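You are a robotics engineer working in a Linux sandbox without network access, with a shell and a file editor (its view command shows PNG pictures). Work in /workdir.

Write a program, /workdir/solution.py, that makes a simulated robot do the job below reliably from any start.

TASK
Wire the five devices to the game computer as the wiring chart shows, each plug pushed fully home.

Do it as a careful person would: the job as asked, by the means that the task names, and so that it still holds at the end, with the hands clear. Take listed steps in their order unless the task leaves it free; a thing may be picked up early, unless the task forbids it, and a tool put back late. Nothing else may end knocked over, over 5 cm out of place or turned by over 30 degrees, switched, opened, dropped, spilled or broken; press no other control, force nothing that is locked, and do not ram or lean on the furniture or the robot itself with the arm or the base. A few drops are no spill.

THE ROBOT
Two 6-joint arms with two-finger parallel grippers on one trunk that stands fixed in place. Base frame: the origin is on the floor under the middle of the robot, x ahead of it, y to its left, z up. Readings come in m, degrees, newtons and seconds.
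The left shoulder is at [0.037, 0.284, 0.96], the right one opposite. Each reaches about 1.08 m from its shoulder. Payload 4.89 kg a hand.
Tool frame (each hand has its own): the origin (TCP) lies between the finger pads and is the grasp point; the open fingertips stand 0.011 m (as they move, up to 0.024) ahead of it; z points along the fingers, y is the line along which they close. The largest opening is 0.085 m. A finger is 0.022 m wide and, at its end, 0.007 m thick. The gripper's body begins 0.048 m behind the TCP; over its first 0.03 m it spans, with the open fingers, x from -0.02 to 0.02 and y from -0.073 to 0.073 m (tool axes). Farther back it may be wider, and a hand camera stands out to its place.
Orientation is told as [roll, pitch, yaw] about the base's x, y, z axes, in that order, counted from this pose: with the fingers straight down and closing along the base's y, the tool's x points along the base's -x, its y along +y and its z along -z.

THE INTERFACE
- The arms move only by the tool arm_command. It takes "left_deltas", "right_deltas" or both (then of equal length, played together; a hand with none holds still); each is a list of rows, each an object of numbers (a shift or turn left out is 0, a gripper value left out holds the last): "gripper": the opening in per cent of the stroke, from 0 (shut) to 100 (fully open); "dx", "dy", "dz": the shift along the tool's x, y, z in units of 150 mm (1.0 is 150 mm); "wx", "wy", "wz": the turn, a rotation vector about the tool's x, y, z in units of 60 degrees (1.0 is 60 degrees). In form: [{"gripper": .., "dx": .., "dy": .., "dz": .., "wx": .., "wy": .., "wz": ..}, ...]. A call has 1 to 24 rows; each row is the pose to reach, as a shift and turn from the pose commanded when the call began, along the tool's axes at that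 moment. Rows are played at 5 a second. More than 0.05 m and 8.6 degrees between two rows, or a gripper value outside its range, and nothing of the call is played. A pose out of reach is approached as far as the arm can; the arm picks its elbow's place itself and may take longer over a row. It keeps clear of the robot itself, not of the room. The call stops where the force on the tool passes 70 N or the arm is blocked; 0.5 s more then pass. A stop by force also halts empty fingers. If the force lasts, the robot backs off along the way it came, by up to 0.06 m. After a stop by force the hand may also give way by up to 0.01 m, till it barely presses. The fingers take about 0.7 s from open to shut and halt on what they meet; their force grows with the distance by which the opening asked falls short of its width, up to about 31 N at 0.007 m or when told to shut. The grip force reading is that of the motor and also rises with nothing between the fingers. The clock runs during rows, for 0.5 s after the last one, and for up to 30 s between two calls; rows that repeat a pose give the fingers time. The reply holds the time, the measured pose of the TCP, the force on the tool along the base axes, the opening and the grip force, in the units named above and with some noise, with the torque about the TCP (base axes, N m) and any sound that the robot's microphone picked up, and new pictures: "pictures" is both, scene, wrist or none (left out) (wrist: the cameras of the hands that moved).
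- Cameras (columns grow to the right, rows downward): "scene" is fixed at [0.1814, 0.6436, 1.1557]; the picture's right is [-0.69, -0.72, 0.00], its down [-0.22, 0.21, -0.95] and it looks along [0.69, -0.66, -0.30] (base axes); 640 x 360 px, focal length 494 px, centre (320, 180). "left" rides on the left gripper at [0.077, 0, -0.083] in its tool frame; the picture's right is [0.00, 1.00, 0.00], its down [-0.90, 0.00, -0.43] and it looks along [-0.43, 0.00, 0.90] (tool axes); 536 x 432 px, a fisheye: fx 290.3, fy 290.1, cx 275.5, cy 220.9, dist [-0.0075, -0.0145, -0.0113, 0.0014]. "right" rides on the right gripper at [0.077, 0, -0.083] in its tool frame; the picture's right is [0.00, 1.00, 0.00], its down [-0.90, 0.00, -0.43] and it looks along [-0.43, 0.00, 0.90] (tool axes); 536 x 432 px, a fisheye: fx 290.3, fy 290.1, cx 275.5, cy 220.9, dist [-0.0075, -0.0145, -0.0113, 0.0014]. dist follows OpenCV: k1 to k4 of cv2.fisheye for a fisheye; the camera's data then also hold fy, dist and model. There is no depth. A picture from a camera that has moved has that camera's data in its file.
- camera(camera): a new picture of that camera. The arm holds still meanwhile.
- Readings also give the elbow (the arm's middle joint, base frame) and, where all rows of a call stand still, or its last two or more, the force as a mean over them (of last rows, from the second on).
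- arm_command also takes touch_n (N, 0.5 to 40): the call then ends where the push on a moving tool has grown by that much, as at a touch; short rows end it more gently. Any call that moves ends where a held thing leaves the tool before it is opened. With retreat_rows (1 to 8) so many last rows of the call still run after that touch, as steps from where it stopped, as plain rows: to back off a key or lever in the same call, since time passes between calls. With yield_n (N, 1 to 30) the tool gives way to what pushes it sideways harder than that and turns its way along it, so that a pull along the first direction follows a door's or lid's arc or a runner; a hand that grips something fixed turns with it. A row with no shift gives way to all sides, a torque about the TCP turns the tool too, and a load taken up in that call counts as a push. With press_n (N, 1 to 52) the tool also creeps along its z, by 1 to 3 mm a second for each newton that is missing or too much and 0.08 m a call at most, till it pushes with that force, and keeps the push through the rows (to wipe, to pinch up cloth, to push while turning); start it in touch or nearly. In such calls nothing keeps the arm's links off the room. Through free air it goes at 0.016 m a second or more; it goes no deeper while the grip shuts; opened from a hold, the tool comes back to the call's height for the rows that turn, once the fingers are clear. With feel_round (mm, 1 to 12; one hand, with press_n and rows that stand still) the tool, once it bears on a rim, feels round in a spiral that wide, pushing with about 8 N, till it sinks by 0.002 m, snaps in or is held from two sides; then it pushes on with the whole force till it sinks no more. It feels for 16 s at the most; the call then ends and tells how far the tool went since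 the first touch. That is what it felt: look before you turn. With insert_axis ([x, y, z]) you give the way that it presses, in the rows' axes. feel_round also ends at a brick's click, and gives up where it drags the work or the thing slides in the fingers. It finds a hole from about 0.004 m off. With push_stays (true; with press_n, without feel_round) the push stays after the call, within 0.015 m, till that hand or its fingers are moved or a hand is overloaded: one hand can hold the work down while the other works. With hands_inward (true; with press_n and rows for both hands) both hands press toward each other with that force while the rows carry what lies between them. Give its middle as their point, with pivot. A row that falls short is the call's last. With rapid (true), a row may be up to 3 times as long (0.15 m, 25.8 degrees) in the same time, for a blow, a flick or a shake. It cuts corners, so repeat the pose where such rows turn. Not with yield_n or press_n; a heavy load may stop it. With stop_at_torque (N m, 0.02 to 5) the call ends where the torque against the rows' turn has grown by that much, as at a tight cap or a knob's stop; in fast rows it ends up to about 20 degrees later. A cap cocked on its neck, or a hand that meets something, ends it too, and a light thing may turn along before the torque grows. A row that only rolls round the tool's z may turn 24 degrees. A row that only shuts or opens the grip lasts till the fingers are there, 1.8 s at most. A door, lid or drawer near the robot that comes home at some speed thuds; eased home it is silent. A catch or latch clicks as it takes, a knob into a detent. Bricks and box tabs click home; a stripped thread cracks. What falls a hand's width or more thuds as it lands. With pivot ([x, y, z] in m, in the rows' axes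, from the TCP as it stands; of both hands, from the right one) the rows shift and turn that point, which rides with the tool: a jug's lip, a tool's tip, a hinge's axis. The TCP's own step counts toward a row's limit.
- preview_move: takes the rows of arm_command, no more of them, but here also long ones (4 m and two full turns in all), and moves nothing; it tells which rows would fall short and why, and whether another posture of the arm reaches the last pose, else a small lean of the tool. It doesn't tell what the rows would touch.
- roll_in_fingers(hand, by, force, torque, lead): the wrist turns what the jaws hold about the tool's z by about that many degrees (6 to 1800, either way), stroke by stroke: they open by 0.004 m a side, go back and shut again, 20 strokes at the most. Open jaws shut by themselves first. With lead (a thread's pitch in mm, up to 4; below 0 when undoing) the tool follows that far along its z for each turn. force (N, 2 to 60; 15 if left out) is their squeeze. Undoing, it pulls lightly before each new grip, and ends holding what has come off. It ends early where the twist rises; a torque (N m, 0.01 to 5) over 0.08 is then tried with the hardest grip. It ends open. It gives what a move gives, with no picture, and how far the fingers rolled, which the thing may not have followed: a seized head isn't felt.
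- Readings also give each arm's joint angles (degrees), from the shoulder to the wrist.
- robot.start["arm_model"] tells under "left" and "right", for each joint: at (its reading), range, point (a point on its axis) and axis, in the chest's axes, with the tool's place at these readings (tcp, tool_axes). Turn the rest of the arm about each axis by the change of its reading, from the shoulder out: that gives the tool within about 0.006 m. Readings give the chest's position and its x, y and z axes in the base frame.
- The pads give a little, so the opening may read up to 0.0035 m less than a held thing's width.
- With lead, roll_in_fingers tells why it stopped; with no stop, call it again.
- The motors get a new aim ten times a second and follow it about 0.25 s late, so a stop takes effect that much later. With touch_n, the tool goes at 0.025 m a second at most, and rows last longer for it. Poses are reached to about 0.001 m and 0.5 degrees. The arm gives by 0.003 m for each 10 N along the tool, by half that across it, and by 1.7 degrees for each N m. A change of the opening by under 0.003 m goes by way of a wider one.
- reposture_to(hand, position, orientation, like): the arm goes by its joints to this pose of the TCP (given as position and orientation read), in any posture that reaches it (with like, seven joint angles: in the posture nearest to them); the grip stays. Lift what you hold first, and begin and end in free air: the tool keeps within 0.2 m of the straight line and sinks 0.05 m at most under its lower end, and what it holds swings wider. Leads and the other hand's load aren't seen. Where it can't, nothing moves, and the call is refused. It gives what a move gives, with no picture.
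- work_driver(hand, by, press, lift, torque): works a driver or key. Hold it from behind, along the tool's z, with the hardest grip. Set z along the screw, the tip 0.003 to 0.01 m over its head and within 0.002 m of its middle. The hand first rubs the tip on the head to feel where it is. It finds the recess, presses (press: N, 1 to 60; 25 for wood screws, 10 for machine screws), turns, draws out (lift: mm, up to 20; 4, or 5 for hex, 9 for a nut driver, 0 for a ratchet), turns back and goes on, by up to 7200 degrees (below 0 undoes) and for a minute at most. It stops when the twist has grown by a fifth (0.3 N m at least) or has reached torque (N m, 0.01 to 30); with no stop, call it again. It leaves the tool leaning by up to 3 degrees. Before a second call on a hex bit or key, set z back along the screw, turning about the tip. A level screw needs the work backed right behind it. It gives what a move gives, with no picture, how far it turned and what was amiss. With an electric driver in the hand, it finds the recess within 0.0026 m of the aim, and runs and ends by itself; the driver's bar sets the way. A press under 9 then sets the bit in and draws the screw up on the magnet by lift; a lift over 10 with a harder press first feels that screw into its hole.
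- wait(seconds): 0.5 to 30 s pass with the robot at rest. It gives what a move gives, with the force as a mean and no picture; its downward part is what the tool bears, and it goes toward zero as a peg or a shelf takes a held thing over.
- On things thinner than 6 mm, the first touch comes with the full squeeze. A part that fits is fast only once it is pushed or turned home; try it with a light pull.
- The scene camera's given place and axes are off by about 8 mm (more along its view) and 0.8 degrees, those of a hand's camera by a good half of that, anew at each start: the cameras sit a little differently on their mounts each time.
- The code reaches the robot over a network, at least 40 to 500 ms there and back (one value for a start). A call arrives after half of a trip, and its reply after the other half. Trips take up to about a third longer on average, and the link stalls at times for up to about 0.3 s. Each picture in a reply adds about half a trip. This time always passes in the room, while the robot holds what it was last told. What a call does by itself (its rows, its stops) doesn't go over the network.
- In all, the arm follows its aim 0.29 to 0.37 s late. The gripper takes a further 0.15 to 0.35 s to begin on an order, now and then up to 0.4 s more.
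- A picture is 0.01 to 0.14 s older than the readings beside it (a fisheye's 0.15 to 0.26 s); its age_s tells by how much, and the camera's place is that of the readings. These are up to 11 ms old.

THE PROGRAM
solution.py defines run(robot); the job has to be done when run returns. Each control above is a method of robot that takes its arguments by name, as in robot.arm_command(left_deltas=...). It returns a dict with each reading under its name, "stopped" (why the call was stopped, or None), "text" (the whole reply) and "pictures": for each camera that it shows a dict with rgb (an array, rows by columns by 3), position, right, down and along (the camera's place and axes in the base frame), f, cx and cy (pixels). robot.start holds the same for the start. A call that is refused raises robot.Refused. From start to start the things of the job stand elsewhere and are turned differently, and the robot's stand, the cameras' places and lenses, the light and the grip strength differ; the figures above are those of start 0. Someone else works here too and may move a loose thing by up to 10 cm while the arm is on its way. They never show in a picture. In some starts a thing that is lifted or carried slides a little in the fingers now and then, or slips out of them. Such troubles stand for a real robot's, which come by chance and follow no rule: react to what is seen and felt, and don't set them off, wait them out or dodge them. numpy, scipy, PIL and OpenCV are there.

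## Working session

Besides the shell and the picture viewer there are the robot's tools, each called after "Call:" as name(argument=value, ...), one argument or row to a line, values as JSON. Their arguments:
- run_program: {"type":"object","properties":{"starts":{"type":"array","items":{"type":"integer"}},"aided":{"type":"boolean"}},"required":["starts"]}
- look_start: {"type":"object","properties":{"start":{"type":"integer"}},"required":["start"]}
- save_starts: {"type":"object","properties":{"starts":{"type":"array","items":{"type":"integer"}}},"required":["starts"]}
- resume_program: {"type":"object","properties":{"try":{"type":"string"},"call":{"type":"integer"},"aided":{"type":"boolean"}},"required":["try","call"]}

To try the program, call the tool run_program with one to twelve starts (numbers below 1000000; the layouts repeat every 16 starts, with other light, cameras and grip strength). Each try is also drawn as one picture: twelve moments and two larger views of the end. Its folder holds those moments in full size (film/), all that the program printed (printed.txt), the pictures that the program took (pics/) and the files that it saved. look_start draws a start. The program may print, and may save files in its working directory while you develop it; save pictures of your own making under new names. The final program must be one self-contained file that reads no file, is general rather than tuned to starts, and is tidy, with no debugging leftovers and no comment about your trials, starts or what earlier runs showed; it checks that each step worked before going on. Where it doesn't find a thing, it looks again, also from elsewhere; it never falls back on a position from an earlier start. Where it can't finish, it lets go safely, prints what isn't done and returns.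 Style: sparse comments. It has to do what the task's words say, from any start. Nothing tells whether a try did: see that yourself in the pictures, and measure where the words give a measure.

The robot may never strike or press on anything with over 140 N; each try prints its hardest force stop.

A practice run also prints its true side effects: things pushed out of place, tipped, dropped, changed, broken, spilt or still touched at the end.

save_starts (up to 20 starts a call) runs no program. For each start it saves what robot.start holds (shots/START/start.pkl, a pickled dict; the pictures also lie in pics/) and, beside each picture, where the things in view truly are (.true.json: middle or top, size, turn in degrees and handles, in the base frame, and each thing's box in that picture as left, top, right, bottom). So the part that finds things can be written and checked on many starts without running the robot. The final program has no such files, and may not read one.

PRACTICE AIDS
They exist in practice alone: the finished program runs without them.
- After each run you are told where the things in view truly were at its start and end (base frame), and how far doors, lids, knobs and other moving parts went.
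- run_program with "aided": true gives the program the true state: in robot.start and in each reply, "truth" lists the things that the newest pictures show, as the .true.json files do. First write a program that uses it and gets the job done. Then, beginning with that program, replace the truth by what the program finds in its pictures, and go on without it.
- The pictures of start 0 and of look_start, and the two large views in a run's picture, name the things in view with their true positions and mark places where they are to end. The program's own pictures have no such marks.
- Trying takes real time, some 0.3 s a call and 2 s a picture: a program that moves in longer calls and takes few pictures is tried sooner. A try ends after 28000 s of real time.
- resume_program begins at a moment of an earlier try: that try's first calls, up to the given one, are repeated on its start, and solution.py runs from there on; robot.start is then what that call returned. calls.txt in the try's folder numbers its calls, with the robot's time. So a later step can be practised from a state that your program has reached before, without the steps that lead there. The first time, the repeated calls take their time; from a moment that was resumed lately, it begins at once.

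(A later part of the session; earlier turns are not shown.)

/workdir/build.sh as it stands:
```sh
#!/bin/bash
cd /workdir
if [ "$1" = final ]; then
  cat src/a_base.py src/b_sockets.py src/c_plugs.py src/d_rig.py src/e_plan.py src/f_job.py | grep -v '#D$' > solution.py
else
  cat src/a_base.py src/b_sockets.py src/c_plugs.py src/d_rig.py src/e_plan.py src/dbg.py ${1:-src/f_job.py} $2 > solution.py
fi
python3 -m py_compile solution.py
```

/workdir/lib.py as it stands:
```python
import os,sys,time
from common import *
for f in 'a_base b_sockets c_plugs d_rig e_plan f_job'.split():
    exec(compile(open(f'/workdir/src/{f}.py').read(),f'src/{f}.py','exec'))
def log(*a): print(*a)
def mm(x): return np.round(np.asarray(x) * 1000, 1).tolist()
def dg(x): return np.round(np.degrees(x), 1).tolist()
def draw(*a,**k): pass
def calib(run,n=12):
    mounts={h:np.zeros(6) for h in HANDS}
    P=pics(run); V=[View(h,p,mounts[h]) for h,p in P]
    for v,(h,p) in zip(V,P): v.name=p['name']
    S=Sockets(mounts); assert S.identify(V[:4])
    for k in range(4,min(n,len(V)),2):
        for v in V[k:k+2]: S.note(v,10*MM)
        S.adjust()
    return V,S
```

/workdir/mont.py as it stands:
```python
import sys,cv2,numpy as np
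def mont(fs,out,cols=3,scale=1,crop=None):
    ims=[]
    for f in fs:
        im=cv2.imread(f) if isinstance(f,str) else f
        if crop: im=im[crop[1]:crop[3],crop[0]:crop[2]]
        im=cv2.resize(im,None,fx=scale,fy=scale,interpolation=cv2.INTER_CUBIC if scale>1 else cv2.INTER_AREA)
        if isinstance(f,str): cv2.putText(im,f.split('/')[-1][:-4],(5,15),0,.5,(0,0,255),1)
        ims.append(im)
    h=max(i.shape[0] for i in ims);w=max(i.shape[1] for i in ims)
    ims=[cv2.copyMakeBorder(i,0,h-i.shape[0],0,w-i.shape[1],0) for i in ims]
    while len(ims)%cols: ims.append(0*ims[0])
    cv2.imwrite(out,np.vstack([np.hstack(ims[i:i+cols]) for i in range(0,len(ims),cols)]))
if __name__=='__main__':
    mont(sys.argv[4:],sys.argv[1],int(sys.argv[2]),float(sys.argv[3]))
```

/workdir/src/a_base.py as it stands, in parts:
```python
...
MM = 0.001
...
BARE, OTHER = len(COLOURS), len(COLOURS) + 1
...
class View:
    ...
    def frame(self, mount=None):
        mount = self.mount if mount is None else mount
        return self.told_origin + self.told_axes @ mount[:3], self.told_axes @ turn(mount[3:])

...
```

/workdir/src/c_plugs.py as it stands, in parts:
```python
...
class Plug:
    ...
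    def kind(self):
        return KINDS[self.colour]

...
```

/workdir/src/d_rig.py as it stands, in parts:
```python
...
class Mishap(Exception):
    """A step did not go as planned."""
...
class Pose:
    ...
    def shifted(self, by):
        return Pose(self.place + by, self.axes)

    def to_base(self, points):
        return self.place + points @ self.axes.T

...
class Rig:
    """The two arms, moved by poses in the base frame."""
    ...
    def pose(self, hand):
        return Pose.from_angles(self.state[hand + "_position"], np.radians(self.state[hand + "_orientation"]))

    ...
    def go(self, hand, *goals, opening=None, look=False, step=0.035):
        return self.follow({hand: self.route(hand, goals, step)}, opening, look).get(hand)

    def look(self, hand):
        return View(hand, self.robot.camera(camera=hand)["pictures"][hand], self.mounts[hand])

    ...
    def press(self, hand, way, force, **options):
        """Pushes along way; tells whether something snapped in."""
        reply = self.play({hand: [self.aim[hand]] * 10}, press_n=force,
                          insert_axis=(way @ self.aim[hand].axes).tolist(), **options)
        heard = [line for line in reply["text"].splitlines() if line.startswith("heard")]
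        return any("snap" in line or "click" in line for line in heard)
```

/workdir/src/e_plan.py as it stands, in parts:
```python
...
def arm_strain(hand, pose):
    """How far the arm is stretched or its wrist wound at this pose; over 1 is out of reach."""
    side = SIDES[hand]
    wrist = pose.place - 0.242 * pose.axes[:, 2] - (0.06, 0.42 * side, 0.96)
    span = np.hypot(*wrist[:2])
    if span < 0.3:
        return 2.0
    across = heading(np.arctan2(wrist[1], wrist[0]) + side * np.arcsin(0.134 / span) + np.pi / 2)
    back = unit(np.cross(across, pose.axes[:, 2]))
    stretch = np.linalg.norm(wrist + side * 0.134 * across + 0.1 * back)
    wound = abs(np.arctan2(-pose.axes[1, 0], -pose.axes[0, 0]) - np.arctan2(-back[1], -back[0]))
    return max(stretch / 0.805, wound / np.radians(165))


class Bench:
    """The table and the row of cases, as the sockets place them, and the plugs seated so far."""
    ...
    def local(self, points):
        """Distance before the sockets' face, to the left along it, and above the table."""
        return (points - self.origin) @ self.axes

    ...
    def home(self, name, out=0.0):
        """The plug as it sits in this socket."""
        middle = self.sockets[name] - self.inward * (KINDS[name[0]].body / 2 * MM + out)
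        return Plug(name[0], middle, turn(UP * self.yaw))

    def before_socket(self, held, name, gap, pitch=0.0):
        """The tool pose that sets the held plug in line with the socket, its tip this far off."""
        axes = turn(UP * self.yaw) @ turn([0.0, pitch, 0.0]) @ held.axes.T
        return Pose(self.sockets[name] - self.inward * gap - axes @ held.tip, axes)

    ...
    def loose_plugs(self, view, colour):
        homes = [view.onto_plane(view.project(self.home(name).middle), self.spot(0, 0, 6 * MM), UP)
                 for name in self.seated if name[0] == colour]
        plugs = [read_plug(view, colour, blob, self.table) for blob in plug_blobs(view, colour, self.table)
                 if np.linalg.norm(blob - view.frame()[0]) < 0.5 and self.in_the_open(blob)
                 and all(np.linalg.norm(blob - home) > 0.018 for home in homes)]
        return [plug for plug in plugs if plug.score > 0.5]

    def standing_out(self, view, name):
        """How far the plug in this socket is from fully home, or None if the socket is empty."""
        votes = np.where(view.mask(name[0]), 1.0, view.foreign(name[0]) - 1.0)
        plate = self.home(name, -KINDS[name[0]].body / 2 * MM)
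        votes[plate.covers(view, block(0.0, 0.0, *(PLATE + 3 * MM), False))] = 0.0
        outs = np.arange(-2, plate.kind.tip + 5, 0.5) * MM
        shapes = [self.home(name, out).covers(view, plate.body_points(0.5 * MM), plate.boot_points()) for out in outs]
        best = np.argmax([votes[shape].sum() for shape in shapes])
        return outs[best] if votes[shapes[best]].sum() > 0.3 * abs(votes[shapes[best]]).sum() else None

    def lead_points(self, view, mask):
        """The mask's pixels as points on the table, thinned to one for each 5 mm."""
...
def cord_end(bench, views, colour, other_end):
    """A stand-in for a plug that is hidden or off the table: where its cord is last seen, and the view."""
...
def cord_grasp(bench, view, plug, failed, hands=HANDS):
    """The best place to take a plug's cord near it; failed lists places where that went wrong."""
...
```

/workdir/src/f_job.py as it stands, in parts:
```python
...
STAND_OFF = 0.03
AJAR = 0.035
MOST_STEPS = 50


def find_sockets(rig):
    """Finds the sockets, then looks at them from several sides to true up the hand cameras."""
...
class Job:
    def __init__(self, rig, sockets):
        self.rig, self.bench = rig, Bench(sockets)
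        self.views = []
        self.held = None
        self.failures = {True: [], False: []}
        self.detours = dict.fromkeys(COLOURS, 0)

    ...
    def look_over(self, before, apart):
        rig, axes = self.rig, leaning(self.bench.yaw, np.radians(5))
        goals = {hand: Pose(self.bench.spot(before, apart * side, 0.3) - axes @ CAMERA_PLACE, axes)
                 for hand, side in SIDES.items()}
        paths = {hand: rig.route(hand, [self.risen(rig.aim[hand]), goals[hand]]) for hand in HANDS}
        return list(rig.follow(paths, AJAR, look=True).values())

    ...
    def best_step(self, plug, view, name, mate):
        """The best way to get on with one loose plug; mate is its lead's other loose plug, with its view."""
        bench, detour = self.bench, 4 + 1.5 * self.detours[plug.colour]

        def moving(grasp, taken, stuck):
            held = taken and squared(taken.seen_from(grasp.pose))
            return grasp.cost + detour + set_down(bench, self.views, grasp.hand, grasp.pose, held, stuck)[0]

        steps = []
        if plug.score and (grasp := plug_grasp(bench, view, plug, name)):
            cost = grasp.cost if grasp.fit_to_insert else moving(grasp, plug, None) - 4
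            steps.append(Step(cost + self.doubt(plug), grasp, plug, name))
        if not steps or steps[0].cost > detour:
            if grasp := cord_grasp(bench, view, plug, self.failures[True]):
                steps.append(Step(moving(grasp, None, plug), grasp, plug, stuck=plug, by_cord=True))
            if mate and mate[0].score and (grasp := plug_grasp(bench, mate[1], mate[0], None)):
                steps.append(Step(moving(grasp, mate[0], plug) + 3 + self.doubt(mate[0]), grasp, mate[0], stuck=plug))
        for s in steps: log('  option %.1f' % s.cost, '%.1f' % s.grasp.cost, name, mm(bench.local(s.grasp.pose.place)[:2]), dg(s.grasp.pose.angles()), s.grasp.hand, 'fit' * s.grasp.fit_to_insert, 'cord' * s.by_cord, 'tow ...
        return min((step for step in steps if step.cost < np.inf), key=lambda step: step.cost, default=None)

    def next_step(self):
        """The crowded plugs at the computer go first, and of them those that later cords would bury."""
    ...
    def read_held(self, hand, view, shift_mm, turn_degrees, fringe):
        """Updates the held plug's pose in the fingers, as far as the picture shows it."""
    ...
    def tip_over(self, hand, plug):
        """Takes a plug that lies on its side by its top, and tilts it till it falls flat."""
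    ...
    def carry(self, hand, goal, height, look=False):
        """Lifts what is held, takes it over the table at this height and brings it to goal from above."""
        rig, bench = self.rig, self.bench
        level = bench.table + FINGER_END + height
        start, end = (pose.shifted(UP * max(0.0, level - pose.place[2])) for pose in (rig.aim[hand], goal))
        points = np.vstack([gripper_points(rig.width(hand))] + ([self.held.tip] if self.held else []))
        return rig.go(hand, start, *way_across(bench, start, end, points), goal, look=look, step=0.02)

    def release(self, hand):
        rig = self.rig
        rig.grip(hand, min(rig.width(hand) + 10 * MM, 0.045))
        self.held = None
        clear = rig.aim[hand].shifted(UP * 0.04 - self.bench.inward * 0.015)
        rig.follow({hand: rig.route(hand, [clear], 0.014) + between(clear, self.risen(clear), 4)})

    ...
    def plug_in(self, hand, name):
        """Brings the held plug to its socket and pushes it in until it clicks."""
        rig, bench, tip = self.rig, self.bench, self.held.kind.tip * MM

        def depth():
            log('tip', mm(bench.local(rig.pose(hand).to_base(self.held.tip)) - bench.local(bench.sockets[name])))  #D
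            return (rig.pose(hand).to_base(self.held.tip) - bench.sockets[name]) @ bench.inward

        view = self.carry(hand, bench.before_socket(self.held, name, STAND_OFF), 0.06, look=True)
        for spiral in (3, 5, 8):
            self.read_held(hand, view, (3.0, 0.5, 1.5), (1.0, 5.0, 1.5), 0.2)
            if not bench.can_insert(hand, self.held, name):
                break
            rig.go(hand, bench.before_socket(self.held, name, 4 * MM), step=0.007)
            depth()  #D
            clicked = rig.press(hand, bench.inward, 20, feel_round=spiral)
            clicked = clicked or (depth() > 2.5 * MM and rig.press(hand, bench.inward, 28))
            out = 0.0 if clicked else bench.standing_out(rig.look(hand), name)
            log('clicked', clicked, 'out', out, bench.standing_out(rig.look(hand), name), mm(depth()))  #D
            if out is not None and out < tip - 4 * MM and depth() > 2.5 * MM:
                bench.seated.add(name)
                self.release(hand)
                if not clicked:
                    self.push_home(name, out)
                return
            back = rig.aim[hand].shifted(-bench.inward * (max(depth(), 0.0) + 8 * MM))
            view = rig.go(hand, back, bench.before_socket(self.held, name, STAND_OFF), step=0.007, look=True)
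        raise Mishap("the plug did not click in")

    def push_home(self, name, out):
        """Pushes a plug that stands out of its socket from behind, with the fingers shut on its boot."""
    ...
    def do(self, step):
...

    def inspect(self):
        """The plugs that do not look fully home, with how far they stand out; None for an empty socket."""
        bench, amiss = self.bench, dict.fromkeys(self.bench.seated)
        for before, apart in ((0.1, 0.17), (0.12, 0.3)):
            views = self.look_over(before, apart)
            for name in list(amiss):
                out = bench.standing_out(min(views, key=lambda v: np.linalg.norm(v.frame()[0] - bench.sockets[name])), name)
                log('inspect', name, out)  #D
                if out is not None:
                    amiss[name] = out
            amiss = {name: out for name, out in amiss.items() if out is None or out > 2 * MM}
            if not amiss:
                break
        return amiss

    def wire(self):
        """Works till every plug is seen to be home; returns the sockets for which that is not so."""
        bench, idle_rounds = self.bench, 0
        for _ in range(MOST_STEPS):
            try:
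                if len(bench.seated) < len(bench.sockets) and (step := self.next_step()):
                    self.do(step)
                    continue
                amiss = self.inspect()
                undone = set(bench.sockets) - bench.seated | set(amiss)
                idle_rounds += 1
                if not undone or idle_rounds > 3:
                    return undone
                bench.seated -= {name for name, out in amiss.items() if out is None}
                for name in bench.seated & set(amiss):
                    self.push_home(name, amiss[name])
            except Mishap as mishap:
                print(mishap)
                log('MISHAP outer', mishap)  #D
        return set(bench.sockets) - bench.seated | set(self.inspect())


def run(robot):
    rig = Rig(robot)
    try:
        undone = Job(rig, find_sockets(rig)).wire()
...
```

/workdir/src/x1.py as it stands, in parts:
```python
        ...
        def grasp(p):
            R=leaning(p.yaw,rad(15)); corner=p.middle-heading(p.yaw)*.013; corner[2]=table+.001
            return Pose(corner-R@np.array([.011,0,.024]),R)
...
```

```bash
cd /workdir; grep -v '^   call' runs/008_start18/out.txt | grep -n '' | sed -n '/STEP purple None/,/STEP yellow (.yellow., .device/p' | cut -c1-210 | sed "s/'green.*'purple'/'purple'/" ; echo; grep -v '^   call' runs/008_start22/out.txt | sed -n '/STEP green (.green., .device/,$p' | cut -c1-220 | head -50
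```

```text
81:STEP purple None right cord
82:hover [79.9, -84.1, 6.5] 94.1 pitch -0.3 0.87  grasp 0.8 [76.0, -120.4, 24.8] [0.0, -3.0, 82.3] 20.0 False
83:put down 0.6 [136.2, -90.4, 25.5] [-0.0, -2.9, 82.3]
84:loose {'purple': [([57.8, -419.9], -76.7, 0.89, ''), ([128.3, -53.4], 75.5,
85:  option 4.0 4.0 ('purple', 'computer') [126.8, -62.4] [0.0, -25.0, 99.5] right fit  
86:STEP purple ('purple', 'computer') right 
87:hover [129.1, -52.6, 6.0] 76.5 pitch -0.5 0.86  grasp 11.7 [131.6, -39.2, 26.2] [-0.0, -13.0, -79.5] 45.0 False
88:held [-12.7, -0.3, 23.2] moved [-3.4, 0.3, 0.3] [0.0, 0.3, 0.0] fringe -0.37 score 0.15
89:corded 0.77
90:put down 0.2 [141.7, -19.0, 27.1] [-0.1, -13.0, -112.9]
91:loose {'purple': [([149.4, -35.8], 64.7, 0.92, ''), ([64.5, -392.2], -68.1
92:  option 0.0 0.0 ('purple', 'computer') [153.6, -44.5] [0.0, -13.0, 64.7] right fit  
93:STEP purple ('purple', 'computer') right 
94:hover [150.0, -36.2, 6.7] 64.6 pitch -0.7 1.00  grasp 0.0 [154.2, -45.0, 26.2] [-0.0, -13.0, 64.6] 34.0 True
95:held [-4.7, 0.3, 21.1] moved [-0.1, 0.3, -0.1] [0.2, 0.1, 0.1] fringe -0.12 score 0.91
96:corded 0.62
97:held [-4.6, 0.6, 21.6] moved [0.0, 0.3, -0.5] [-0.4, -0.2, 0.0] fringe -0.15 score 0.69
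98:tip [4.1, 0.7, -0.4]
99:tip [-9.0, 0.4, -0.6]
100:clicked True out 0.0 -0.0015 9.0
101:tip [-9.0, 0.4, -0.6]
102:loose {'purple': [([80.6, -356.6], -67.3, 0.91, '')], 'blue': [([187.1, -
103:  option 0.0 0.0 ('green', 'device') [80.5, 387.1] [-0.0, -13.0, 68.1] left fit  
104:  option 0.0 0.0 ('red', 'device') [205.1, 296.5] [0.0, -13.0, 99.3] left fit  
105:  option 0.0 0.0 ('yellow', 'device') [153.6, 295.5] [0.0, -13.0, 90.8] left fit  
106:  option 0.0 0.0 ('blue', 'device') [191.5, -231.6] [0.0, -13.0, -63.3] right fit  
107:STEP yellow ('yellow', 'device') left 

STEP green ('green', 'device') left 
hover [168.7, 336.9, 5.4] 70.3 pitch 0.0 1.00  grasp 0.0 [172.0, 327.7, 26.2] [0.0, -13.0, 70.3] 24.9 True
held [-5.0, -0.6, 22.6] moved [0.6, -0.6, 0.1] [-0.0, -0.6, 0.0] fringe -0.31 score 0.92
corded 0.70
held [-5.0, -0.1, 22.4] moved [-0.1, 0.5, 0.2] [0.0, -3.8, -0.4] fringe -0.32 score 0.59
tip [4.4, -1.1, 1.4]
tip [-17.2, 0.0, -2.8]
clicked True out 0.0 0.002 17.2
tip [-17.2, 0.0, -2.8]
loose {'purple': [([25.2, -376.9], -74.6, 0.85, '')], 'blue': [([33.8, -413.1], -72.2, 0.85, '')]}
  option 8.1 1.4 ('purple', 'device') [69.6, -299.0] [0.0, -3.0, -46.2] right  cord tow
  option 6.0 5.5 ('blue', 'device') [30.9, -422.3] [0.0, -13.0, 107.8] right   
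  option 8.6 2.9 ('blue', 'device') [82.8, -244.3] [-0.0, -3.0, 62.8] right  cord tow
STEP blue ('blue', 'device') right 
hover [34.0, -412.4, 7.9] -74.2 pitch 0.7 0.90  grasp 6.4 [33.4, -422.0, 26.2] [0.0, -13.0, 93.8] 34.9 False
held [-2.1, 0.0, 19.6] moved [1.6, -0.0, -0.2] [0.1, -0.2, -0.1] fringe -0.17 score 0.57
corded 0.58
put down 0.3 [73.2, -411.5, 26.9] [-0.0, -13.0, 94.0]
loose {'purple': [([17.6, -359.2], -66.8, 0.86, '')], 'blue': [([72.5, -405.5], -82.8, 0.81, '')]}
  option 8.5 2.1 ('purple', 'device') [46.2, -312.9] [0.0, -15.0, -32.8] right  cord tow
  option 0.3 0.3 ('blue', 'device') [73.7, -395.9] [-0.0, -13.0, -82.8] right fit  
STEP blue ('blue', 'device') right 
hover [74.1, -405.6, 7.0] -86.9 pitch -0.2 1.00  grasp 0.2 [74.6, -395.9, 26.2] [0.0, -13.0, -86.9] 29.1 True
held [-6.7, 0.0, 21.9] moved [1.0, 0.0, -0.0] [-0.0, 0.4, 0.0] fringe 0.07 score 0.76
corded 0.58
held [-6.4, -0.5, 22.4] moved [-0.2, -0.5, -0.5] [-0.0, -1.2, -0.3] fringe 0.04 score 0.80
tip [4.1, -0.7, -0.0]
tip [-15.1, -0.1, -1.8]
clicked True out 0.0 0.017 15.1
tip [-15.1, -0.1, -1.8]
loose {'purple': [([17.6, -359.3], -69.3, 0.89, '')]}
  option 8.9 2.2 ('purple', 'device') [115.4, -249.2] [-0.0, -3.0, -57.3] right  cord tow
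STEP purple None right cord
hover [18.2, -360.0, 6.0] -68.7 pitch -0.3 0.86  grasp 3.2 [112.0, -256.5, 24.8] [0.0, -3.0, -46.9] 20.0 False
put down 1.2 [122.3, -106.8, 25.6] [-0.1, -3.0, -46.8]
loose {'purple': [([33.7, -215.8], -21.8, 0.91, '')]}
  option 0.9 0.9 ('purple', 'device') [45.2, -211.2] [-0.0, -19.0, -21.8] right fit  
STEP purple ('purple', 'device') right 
hover [35.8, -216.0, 7.2] -25.3 pitch 1.6 0.84  grasp 1.2 [48.1, -210.1, 26.2] [0.0, -13.0, -25.3] 34.3 True
held [-8.8, -0.6, 20.8] moved [-0.6, -0.6, -0.0] [0.7, -0.1, -0.5] fringe -0.07 score 0.75
corded 0.55
held [-8.1, -0.6, 20.2] moved [-0.8, 0.0, 0.4] [0.2, 0.4, -0.3] fringe -0.02 score 0.66
tip [4.8, 0.7, -0.3]
tip [-7.7, -0.1, 0.7]
clicked True out 0.0 0.008 7.7
tip [-7.7, -0.1, 0.7]
inspect ('red', 'computer') -0.0005
inspect ('yellow', 'device') -0.001
inspect ('green', 'device') -0.0005
inspect ('purple', 'device') 0.0
```

```bash
cd /workdir; ls runs/008_start22/pics/*.png | sed -n '85,125p' | xargs -n1 basename | tr '\n' ' '; ls runs/008_start22/d0*hover* | xargs -n1 basename | tr '\n' ' '
```

```text
204_right.png 207_left.png 207_right.png d001_hover.png d004_hover.png d007_hover.png d010_hover.png d013_hover.png d016_hover.png d019_hover.png d022_hover.png d025_hover.png d027_hover.png d030_hover.png 
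```

```bash
cd /workdir; ls runs/008_start22/pics/*.png | tail -24 | xargs -n1 basename | tr '\n' ' '; echo; ls runs/008_start18/pics/*.png | sed -n '48,70p' | xargs -n1 basename | tr '\n' ' '; ls runs/008_start18/d0* | sed -n '12,19p' | xargs -n1 basename | tr '\n' ' '
```

```text
147_left.png 148_left.png 152_left.png 155_left.png 155_right.png 158_right.png 162_right.png 167_left.png 167_right.png 170_right.png 174_right.png 175_right.png 179_right.png 182_left.png 182_right.png 184_right.png 193_left.png 193_right.png 195_right.png 200_right.png 201_right.png 204_right.png 207_left.png 207_right.png 
108_right.png 114_right.png 120_left.png 120_right.png 123_right.png 127_right.png 128_right.png 132_right.png 135_left.png 135_right.png 138_left.png 142_left.png 143_left.png 147_left.png 150_left.png 150_right.png 152_left.png 157_left.png 158_left.png 161_left.png 165_left.png 165_right.png 167_left.png d012_held.png d013_hover.png d014_held.png d015_hover.png d016_held.png d017_held.png d018_hover.png d019_held.png 
```

```bash
cd /workdir; p=runs/008_start22/pics; q=runs/008_start18/pics; python3 mont.py v/a.png 3 1 $p/184_right.png $p/195_right.png $p/207_right.png $q/105_right.png $q/108_right.png $q/114_right.png; ls $q/*.png | sed -n '42,49p'
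```

```text
runs/008_start18/pics/090_left.png
runs/008_start18/pics/094_left.png
runs/008_start18/pics/094_right.png
runs/008_start18/pics/096_right.png
runs/008_start18/pics/106_left.png
runs/008_start18/pics/106_right.png
runs/008_start18/pics/108_right.png
runs/008_start18/pics/114_right.png[ WARN:0@0.084] global loadsave.cpp:275 findDecoder imread_('runs/008_start18/pics/105_right.png'): can't open/read file: check file path/integrity
Traceback (most recent call last):
  File "/workdir/mont.py", line 15, in <module>
    mont(sys.argv[4:],sys.argv[1],int(sys.argv[2]),float(sys.argv[3]))
    ~~~~^^^^^^^^^^^^^^^^^^^^^^^^^^^^^^^^^^^^^^^^^^^^^^^^^^^^^^^^^^^^^^
  File "/workdir/mont.py", line 7, in mont
    im=cv2.resize(im,None,fx=scale,fy=scale,interpolation=cv2.INTER_CUBIC if scale>1 else cv2.INTER_AREA)
cv2.error: OpenCV(4.12.0) /io/opencv/modules/imgproc/src/resize.cpp:4208: error: (-215:Assertion failed) !ssize.empty() in function 'resize'
```

View /workdir/v/a.png

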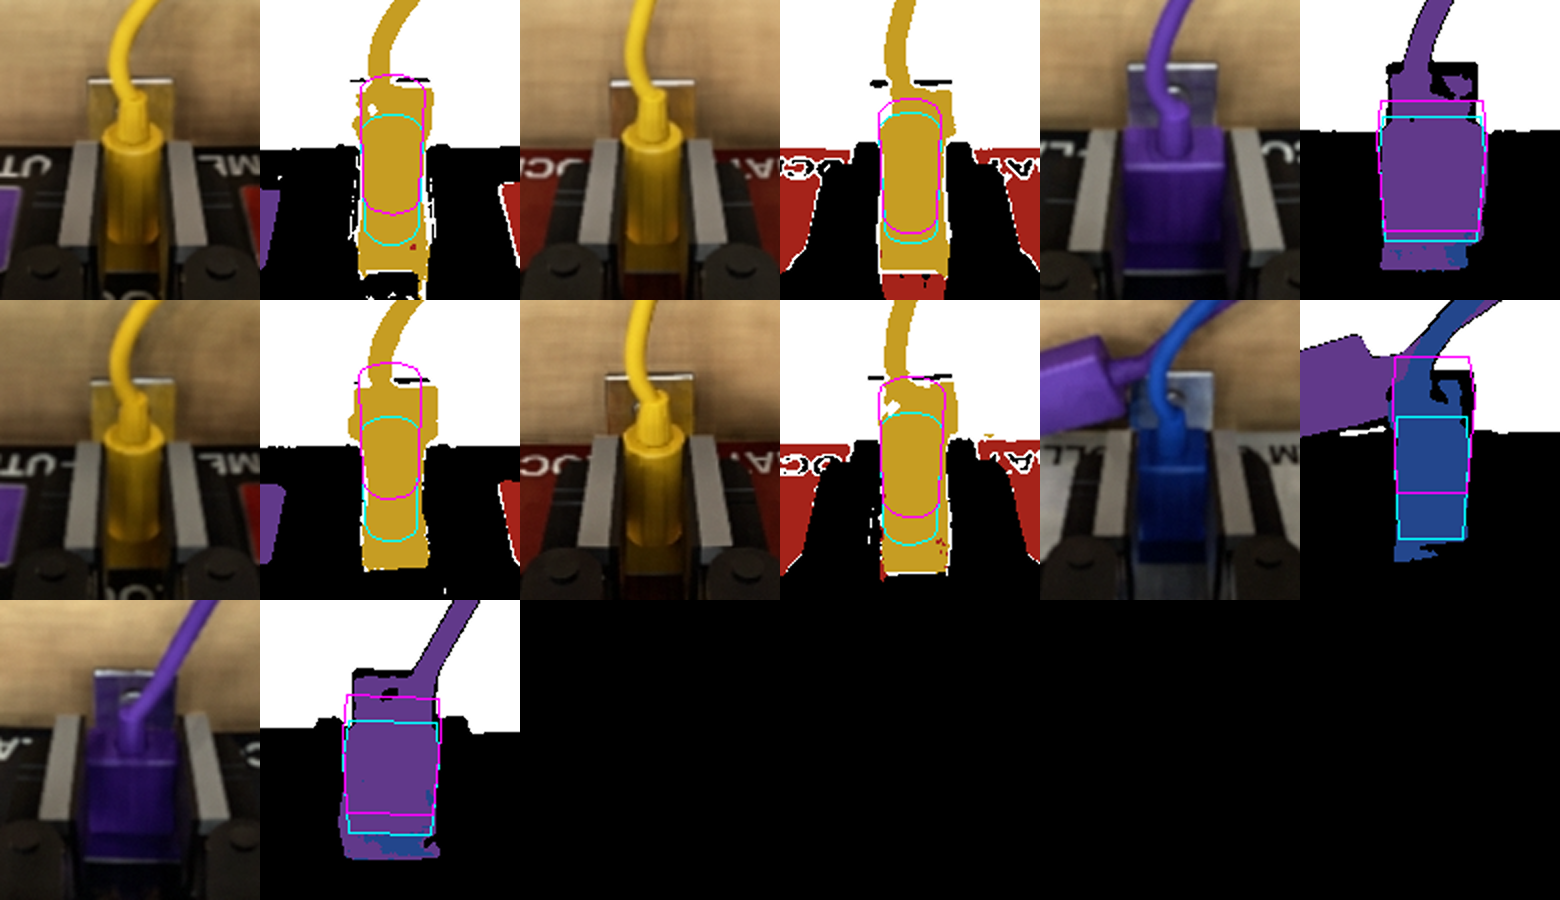

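```bash
cd /workdir; p=runs/008_start22/pics; q=runs/008_start18/pics; python3 mont.py v/b.png 3 1 $p/184_right.png $p/195_right.png $p/207_right.png $q/106_right.png $q/108_right.png $q/114_right.png
```

```text
(no output)
```

View /workdir/v/b.png

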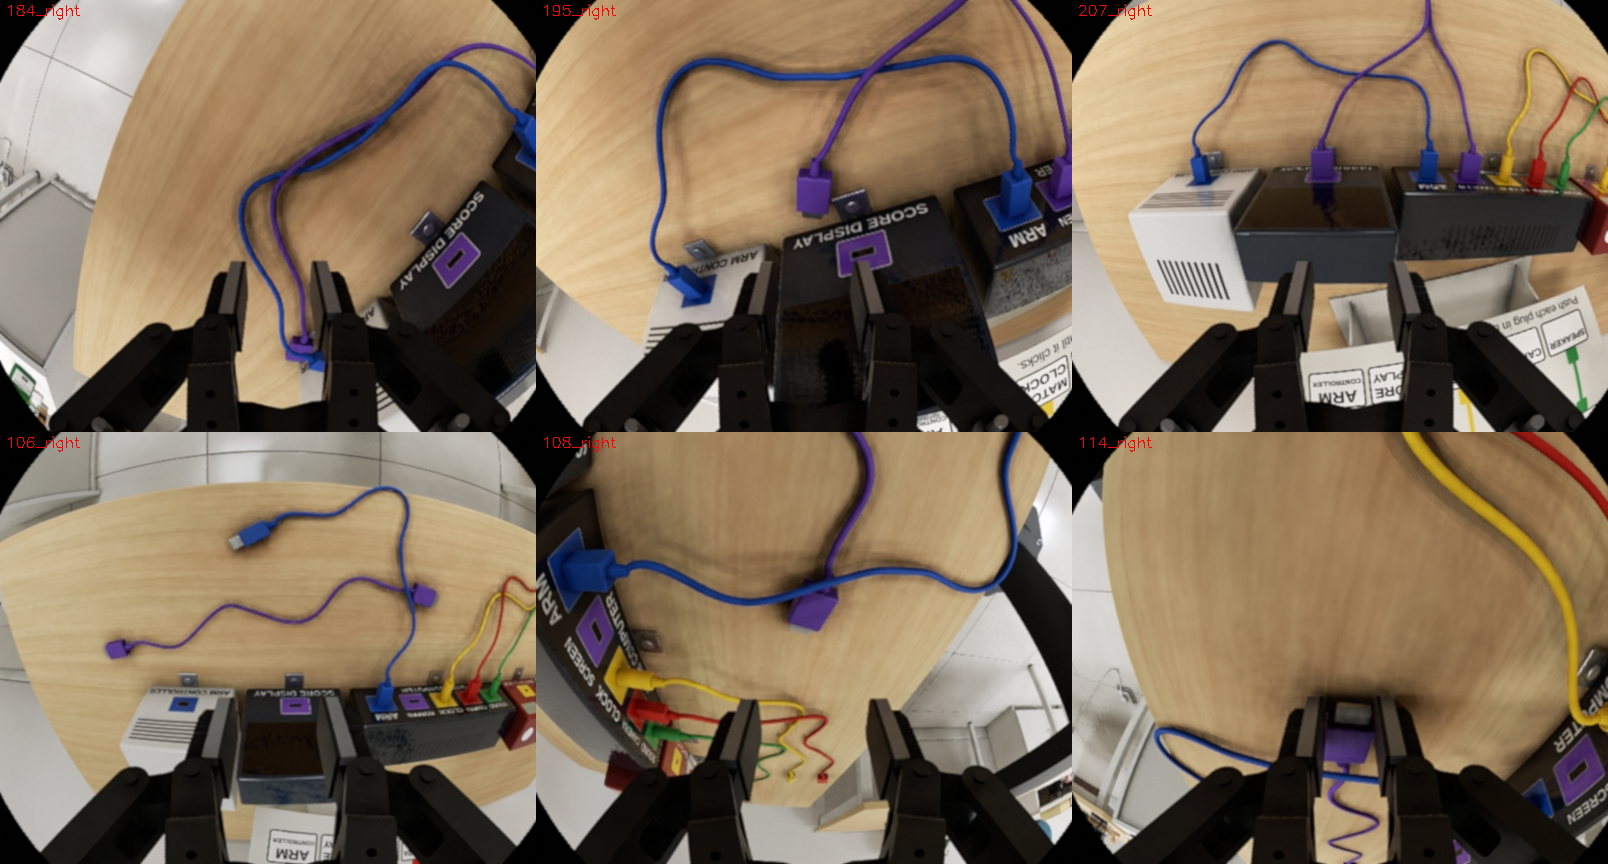

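```bash
cd /workdir; python3 - <<'E'
s=open('src/f_job.py').read()
s=s.replace("'fit' * s.grasp.fit_to_insert,","'fit' * int(s.grasp.fit_to_insert),")
a=s.index("            out = 0.0 if clicked else"); b=s.index("            back = rig.aim[hand].shifted(-bench.inward")
s=s[:a]+'''            log('clicked', clicked, mm(depth()))  #D
            # Full travel without a click: the fingers have slid along the plug.
            if clicked or depth() > tip - 1.5 * MM:
                bench.seated.add(name)
                self.release(hand)
                if not clicked:
                    self.mend(unheard=name)
                return
'''+s[b:]
s=s.replace('''        self.held = None
        self.failures''','''        self.held = None
        self.unsure = set()
        self.failures''')
a=s.index("    def inspect(self):")
s=s[:a]+'''    def inspect(self):
        """How far each seated plug is seen to stand out; infinite where its socket looks empty."""
        bench, outs = self.bench, dict.fromkeys(self.bench.seated, np.inf)
        for before, apart in ((0.1, 0.17), (0.12, 0.3)):
            views = self.look_over(before, apart)
            for name in outs:
                view = min(views, key=lambda view: np.linalg.norm(view.frame()[0] - bench.sockets[name]))
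                outs[name] = min(outs[name], bench.standing_out(view, name))
            log('inspect', {n[0][0] + n[1][0]: mm(o) for n, o in outs.items()})  #D
            if all(out <= HOME for out in outs.values()):
                break
        return outs

    def mend(self, unheard=None):
        """Reopens sockets that are empty, and pushes home the plugs that stand out or were not heard to click."""
        outs = self.inspect()
        self.bench.seated = {name for name, out in outs.items() if out < np.inf}
        self.unsure = {name for name in self.bench.seated if outs[name] > HOME or name == unheard}
        for name in self.unsure:
            self.push_home(name, outs[name])

    def undone(self):
        return set(self.bench.sockets) - self.bench.seated | self.unsure

    def wire(self):
        """Works till every plug is seen to be home, or nothing more can be done."""
        checks = 0
        for _ in range(MOST_STEPS):
            try:
                if len(self.bench.seated) < len(self.bench.sockets) and (step := self.next_step()):
                    self.do(step)
                    continue
                checks += 1
                self.mend()
            except Mishap as mishap:
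                print(mishap)
                log('MISHAP outer', mishap)  #D
                continue
            if not self.undone() or checks >= MOST_CHECKS:
                return


def run(robot):
    rig = Rig(robot)
    try:
        job = Job(rig, find_sockets(rig))
    except Mishap as mishap:
        print("Not done, nothing is wired:", mishap)
        return
    job.wire()
    for colour, end in sorted(job.undone()):
        print(f"Not done: the {colour} plug is not home in the {end}.")
    if not job.undone():
        print("All ten plugs are home.")
'''
s=s.replace("MOST_STEPS = 50\n","HOME = 2 * MM\nMOST_STEPS = 50\nMOST_CHECKS = 4\n")
open('src/f_job.py','w').write(s)
s=open('src/e_plan.py').read()
s=s.replace("from fully home, or None if the socket is empty.","from fully home; infinite if the socket is empty.")
s=s.replace("abs(votes[shapes[best]]).sum() else None","abs(votes[shapes[best]]).sum() else np.inf")
s=s.replace('''    wound = abs(np.arctan2(-pose.axes[1, 0], -pose.axes[0, 0]) - np.arctan2(-back[1], -back[0]))
    return max(stretch / 0.805, wound / np.radians(165))''','''    yaw = np.arctan2(-pose.axes[1, 0], -pose.axes[0, 0])
    wound = max(abs(yaw), abs(yaw - np.arctan2(-back[1], -back[0])))
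    return max(stretch / 0.805, wound / np.radians(165))''')
open('src/e_plan.py','w').write(s)
E
cat > src/x2.py <<'E'


_take, _press, _plug_in = Job.take_plug, Rig.press, Job.plug_in
_tipped = set()
def take_plug(self, step):
    _take(self, step)
    c = step.plug.colour
    if not step.plug.kind.round and c not in _tipped and step.grasp.fit_to_insert:
        _tipped.add(c); self.held = None
        self.tip_over(step.grasp.hand, step.plug)
        self.rig.look(step.grasp.hand)
        raise Mishap('TEST laid on its side')
Job.take_plug = take_plug
def plug_in(self, hand, name):
    if len(self.bench.seated) >= 5: return _plug_in(self, hand, name)
    rig, bench = self.rig, self.bench
    view = self.carry(hand, bench.before_socket(self.held, name, STAND_OFF), 0.06, look=True)
    self.read_held(hand, view, (3.0, 0.5, 1.5), (1.0, 5.0, 1.5), 0.2)
    rig.go(hand, bench.before_socket(self.held, name, 4 * MM), step=0.007)
    c = rig.press(hand, bench.inward, 5, feel_round=3)
    log('TEST weak press', c, mm(bench.local(rig.pose(hand).to_base(self.held.tip)) - bench.local(bench.sockets[name])))
    bench.seated.add(name); self.release(hand); self.mend(name); self.inspect()
Job.plug_in = plug_in
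MOST_STEPS = 16
E
python3 - <<'E'
import sys; sys.path.insert(0,'/workdir')
from lib import *
V,S=calib('008_start21'); B=Bench(S); v=V[12]
z=np.zeros_like(v.labels); print(B.lead_points(v,z).shape)
v.labels[:]=BARE; print(B.loose_plugs(v,'red'), cord_end(B,[v],'red',None), cord_grasp(B,v,B.home(('red','device')),[]), B.standing_out(v,('red','device')))
E
./build.sh src/f_job.py src/x2.py
```

```text
(0, 3)
[] None None inf
```

Call:
run_program(
  starts=[30,29,25],
)

```text
start 30: the program ran to its end; ended at 659 s after 240 calls; force stops 0; side effects: none; picture: runs/009_start30/film.png
truly, at the start (base frame, m): green lead middle [0.79, 0.373, 0.743]; green plug middle [0.787, 0.185, 0.746], turned 179.0 degrees; green plug middle [0.793, 0.561, 0.746], turned -1.0 degrees; red lead middle [0.792, 0.357, 0.744]; red plug middle [0.745, 0.178, 0.745], turned 163.0 degrees; red plug middle [0.851, 0.534, 0.745], turned -17.0 degrees; yellow lead middle [0.684, 0.227, 0.743]; yellow plug middle [0.697, 0.042, 0.746], turned -176.0 degrees; yellow plug middle [0.672, 0.412, 0.746], turned 4.0 degrees; purple lead middle [0.661, -0.043, 0.743]; purple plug middle [0.657, 0.142, 0.746], turned 1.0 degrees; purple plug middle [0.664, -0.229, 0.746], turned -179.0 degrees; blue lead middle [0.761, -0.18, 0.743]; blue plug middle [0.748, 0.007, 0.747], turned 4.0 degrees; blue plug middle [0.774, -0.367, 0.747], turned -176.0 degrees
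truly, at the end (base frame, m): green lead middle [0.75, 0.302, 0.759]; green plug middle [0.828, 0.172, 0.776], turned -91.0 degrees; green plug middle [0.828, 0.425, 0.776], turned -90.0 degrees; red lead middle [0.743, 0.238, 0.762]; red plug middle [0.825, 0.126, 0.776], turned -92.0 degrees; red plug middle [0.825, 0.352, 0.776], turned -90.0 degrees; yellow lead middle [0.736, 0.18, 0.757]; yellow plug middle [0.826, 0.08, 0.776], turned -91.0 degrees; yellow plug middle [0.826, 0.267, 0.776], turned -90.0 degrees; purple lead middle [0.731, -0.047, 0.761]; purple plug middle [0.824, 0.034, 0.777], turned -89.0 degrees; purple plug middle [0.825, -0.116, 0.777], turned -92.0 degrees; blue lead middle [0.746, -0.129, 0.759]; blue plug middle [0.827, -0.012, 0.776], turned -90.0 degrees; blue plug middle [0.827, -0.25, 0.777], turned -90.0 degrees; wiring chart middle [1.102, 0.13, 0.926], turned -103.0 degrees
blue lead: TEST laid on its side
purple lead: TEST laid on its side
red lead: TEST laid on its side
All ten plugs are home.

start 29: the program ran to its end; ended at 683 s after 244 calls; force stops 0; side effects: none; picture: runs/009_start29/film.png
truly, at the start (base frame, m): green lead middle [0.713, 0.123, 0.743]; green plug middle [0.648, -0.052, 0.746], turned 164.0 degrees; green plug middle [0.798, 0.289, 0.746], turned -31.0 degrees; red lead middle [0.636, -0.002, 0.743]; red plug middle [0.627, -0.187, 0.745], turned 177.0 degrees; red plug middle [0.644, 0.183, 0.745], turned -3.0 degrees; yellow lead middle [0.726, 0.144, 0.745]; yellow plug middle [0.711, -0.039, 0.746], turned 169.0 degrees; yellow plug middle [0.702, 0.327, 0.746], turned 16.0 degrees; purple lead middle [0.769, -0.324, 0.743]; purple plug middle [0.768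, -0.139, 0.746], turned 0.0 degrees; purple plug middle [0.77, -0.51, 0.746], turned -180.0 degrees; blue lead middle [0.695, -0.338, 0.743]; blue plug middle [0.677, -0.152, 0.747], turned 6.0 degrees; blue plug middle [0.713, -0.525, 0.747], turned -174.0 degrees
truly, at the end (base frame, m): green lead middle [0.749, 0.101, 0.76]; green plug middle [0.828, -0.028, 0.776], turned -91.0 degrees; green plug middle [0.828, 0.225, 0.776], turned -90.0 degrees; red lead middle [0.742, 0.041, 0.764]; red plug middle [0.825, -0.074, 0.777], turned -91.0 degrees; red plug middle [0.825, 0.152, 0.777], turned -90.0 degrees; yellow lead middle [0.739, -0.024, 0.757]; yellow plug middle [0.826, -0.12, 0.776], turned -91.0 degrees; yellow plug middle [0.825, 0.067, 0.777], turned -90.0 degrees; purple lead middle [0.731, -0.246, 0.76]; purple plug middle [0.824, -0.166, 0.777], turned -91.0 degrees; purple plug middle [0.825, -0.317, 0.776], turned -91.0 degrees; blue lead middle [0.744, -0.329, 0.764]; blue plug middle [0.827, -0.212, 0.776], turned -90.0 degrees; blue plug middle [0.827, -0.45, 0.777], turned -90.0 degrees; wiring chart middle [1.107, -0.06, 0.926], turned -101.0 degrees
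purple lead: TEST laid on its side
blue lead: TEST laid on its side
red lead: TEST laid on its side
red lead: the plug did not click in
All ten plugs are home.

start 25: the program ran to its end; ended at 715 s after 252 calls; force stops 0; side effects: none; picture: runs/009_start25/film.png
truly, at the start (base frame, m): green lead middle [0.831, 0.152, 0.743]; green plug middle [0.832, -0.036, 0.746], turned -179.0 degrees; green plug middle [0.829, 0.34, 0.746], turned 1.0 degrees; red lead middle [0.699, 0.105, 0.743]; red plug middle [0.713, -0.08, 0.745], turned -176.0 degrees; red plug middle [0.686, 0.29, 0.745], turned 4.0 degrees; yellow lead middle [0.778, 0.102, 0.743]; yellow plug middle [0.789, -0.083, 0.746], turned -177.0 degrees; yellow plug middle [0.768, 0.288, 0.746], turned 3.0 degrees; purple lead middle [0.863, -0.359, 0.743]; purple plug middle [0.837, -0.171, 0.746], turned 16.0 degrees; purple plug middle [0.937, -0.528, 0.746], turned -164.0 degrees; blue lead middle [0.815, -0.375, 0.743]; blue plug middle [0.777, -0.191, 0.747], turned 12.0 degrees; blue plug middle [0.853, -0.558, 0.747], turned -168.0 degrees
truly, at the end (base frame, m): green lead middle [0.8, 0.151, 0.76]; green plug middle [0.878, 0.022, 0.776], turned -91.0 degrees; green plug middle [0.878, 0.275, 0.776], turned -89.0 degrees; red lead middle [0.795, 0.091, 0.766]; red plug middle [0.875, -0.024, 0.776], turned -91.0 degrees; red plug middle [0.875, 0.202, 0.776], turned -90.0 degrees; yellow lead middle [0.786, 0.024, 0.758]; yellow plug middle [0.876, -0.07, 0.776], turned -91.0 degrees; yellow plug middle [0.876, 0.117, 0.777], turned -90.0 degrees; purple lead middle [0.779, -0.209, 0.76]; purple plug middle [0.875, -0.116, 0.777], turned -91.0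 degrees; purple plug middle [0.875, -0.267, 0.777], turned -90.0 degrees; blue lead middle [0.757, -0.298, 0.753]; blue plug middle [0.81, -0.152, 0.747], turned -53.0 degrees; blue plug middle [0.875, -0.398, 0.776], turned -96.0 degrees; wiring chart middle [1.151, -0.053, 0.926], turned -81.0 degrees
red lead: TEST laid on its side
blue lead: TEST laid on its side
purple lead: TEST laid on its side
Not done: the blue plug is not home in the computer.
```

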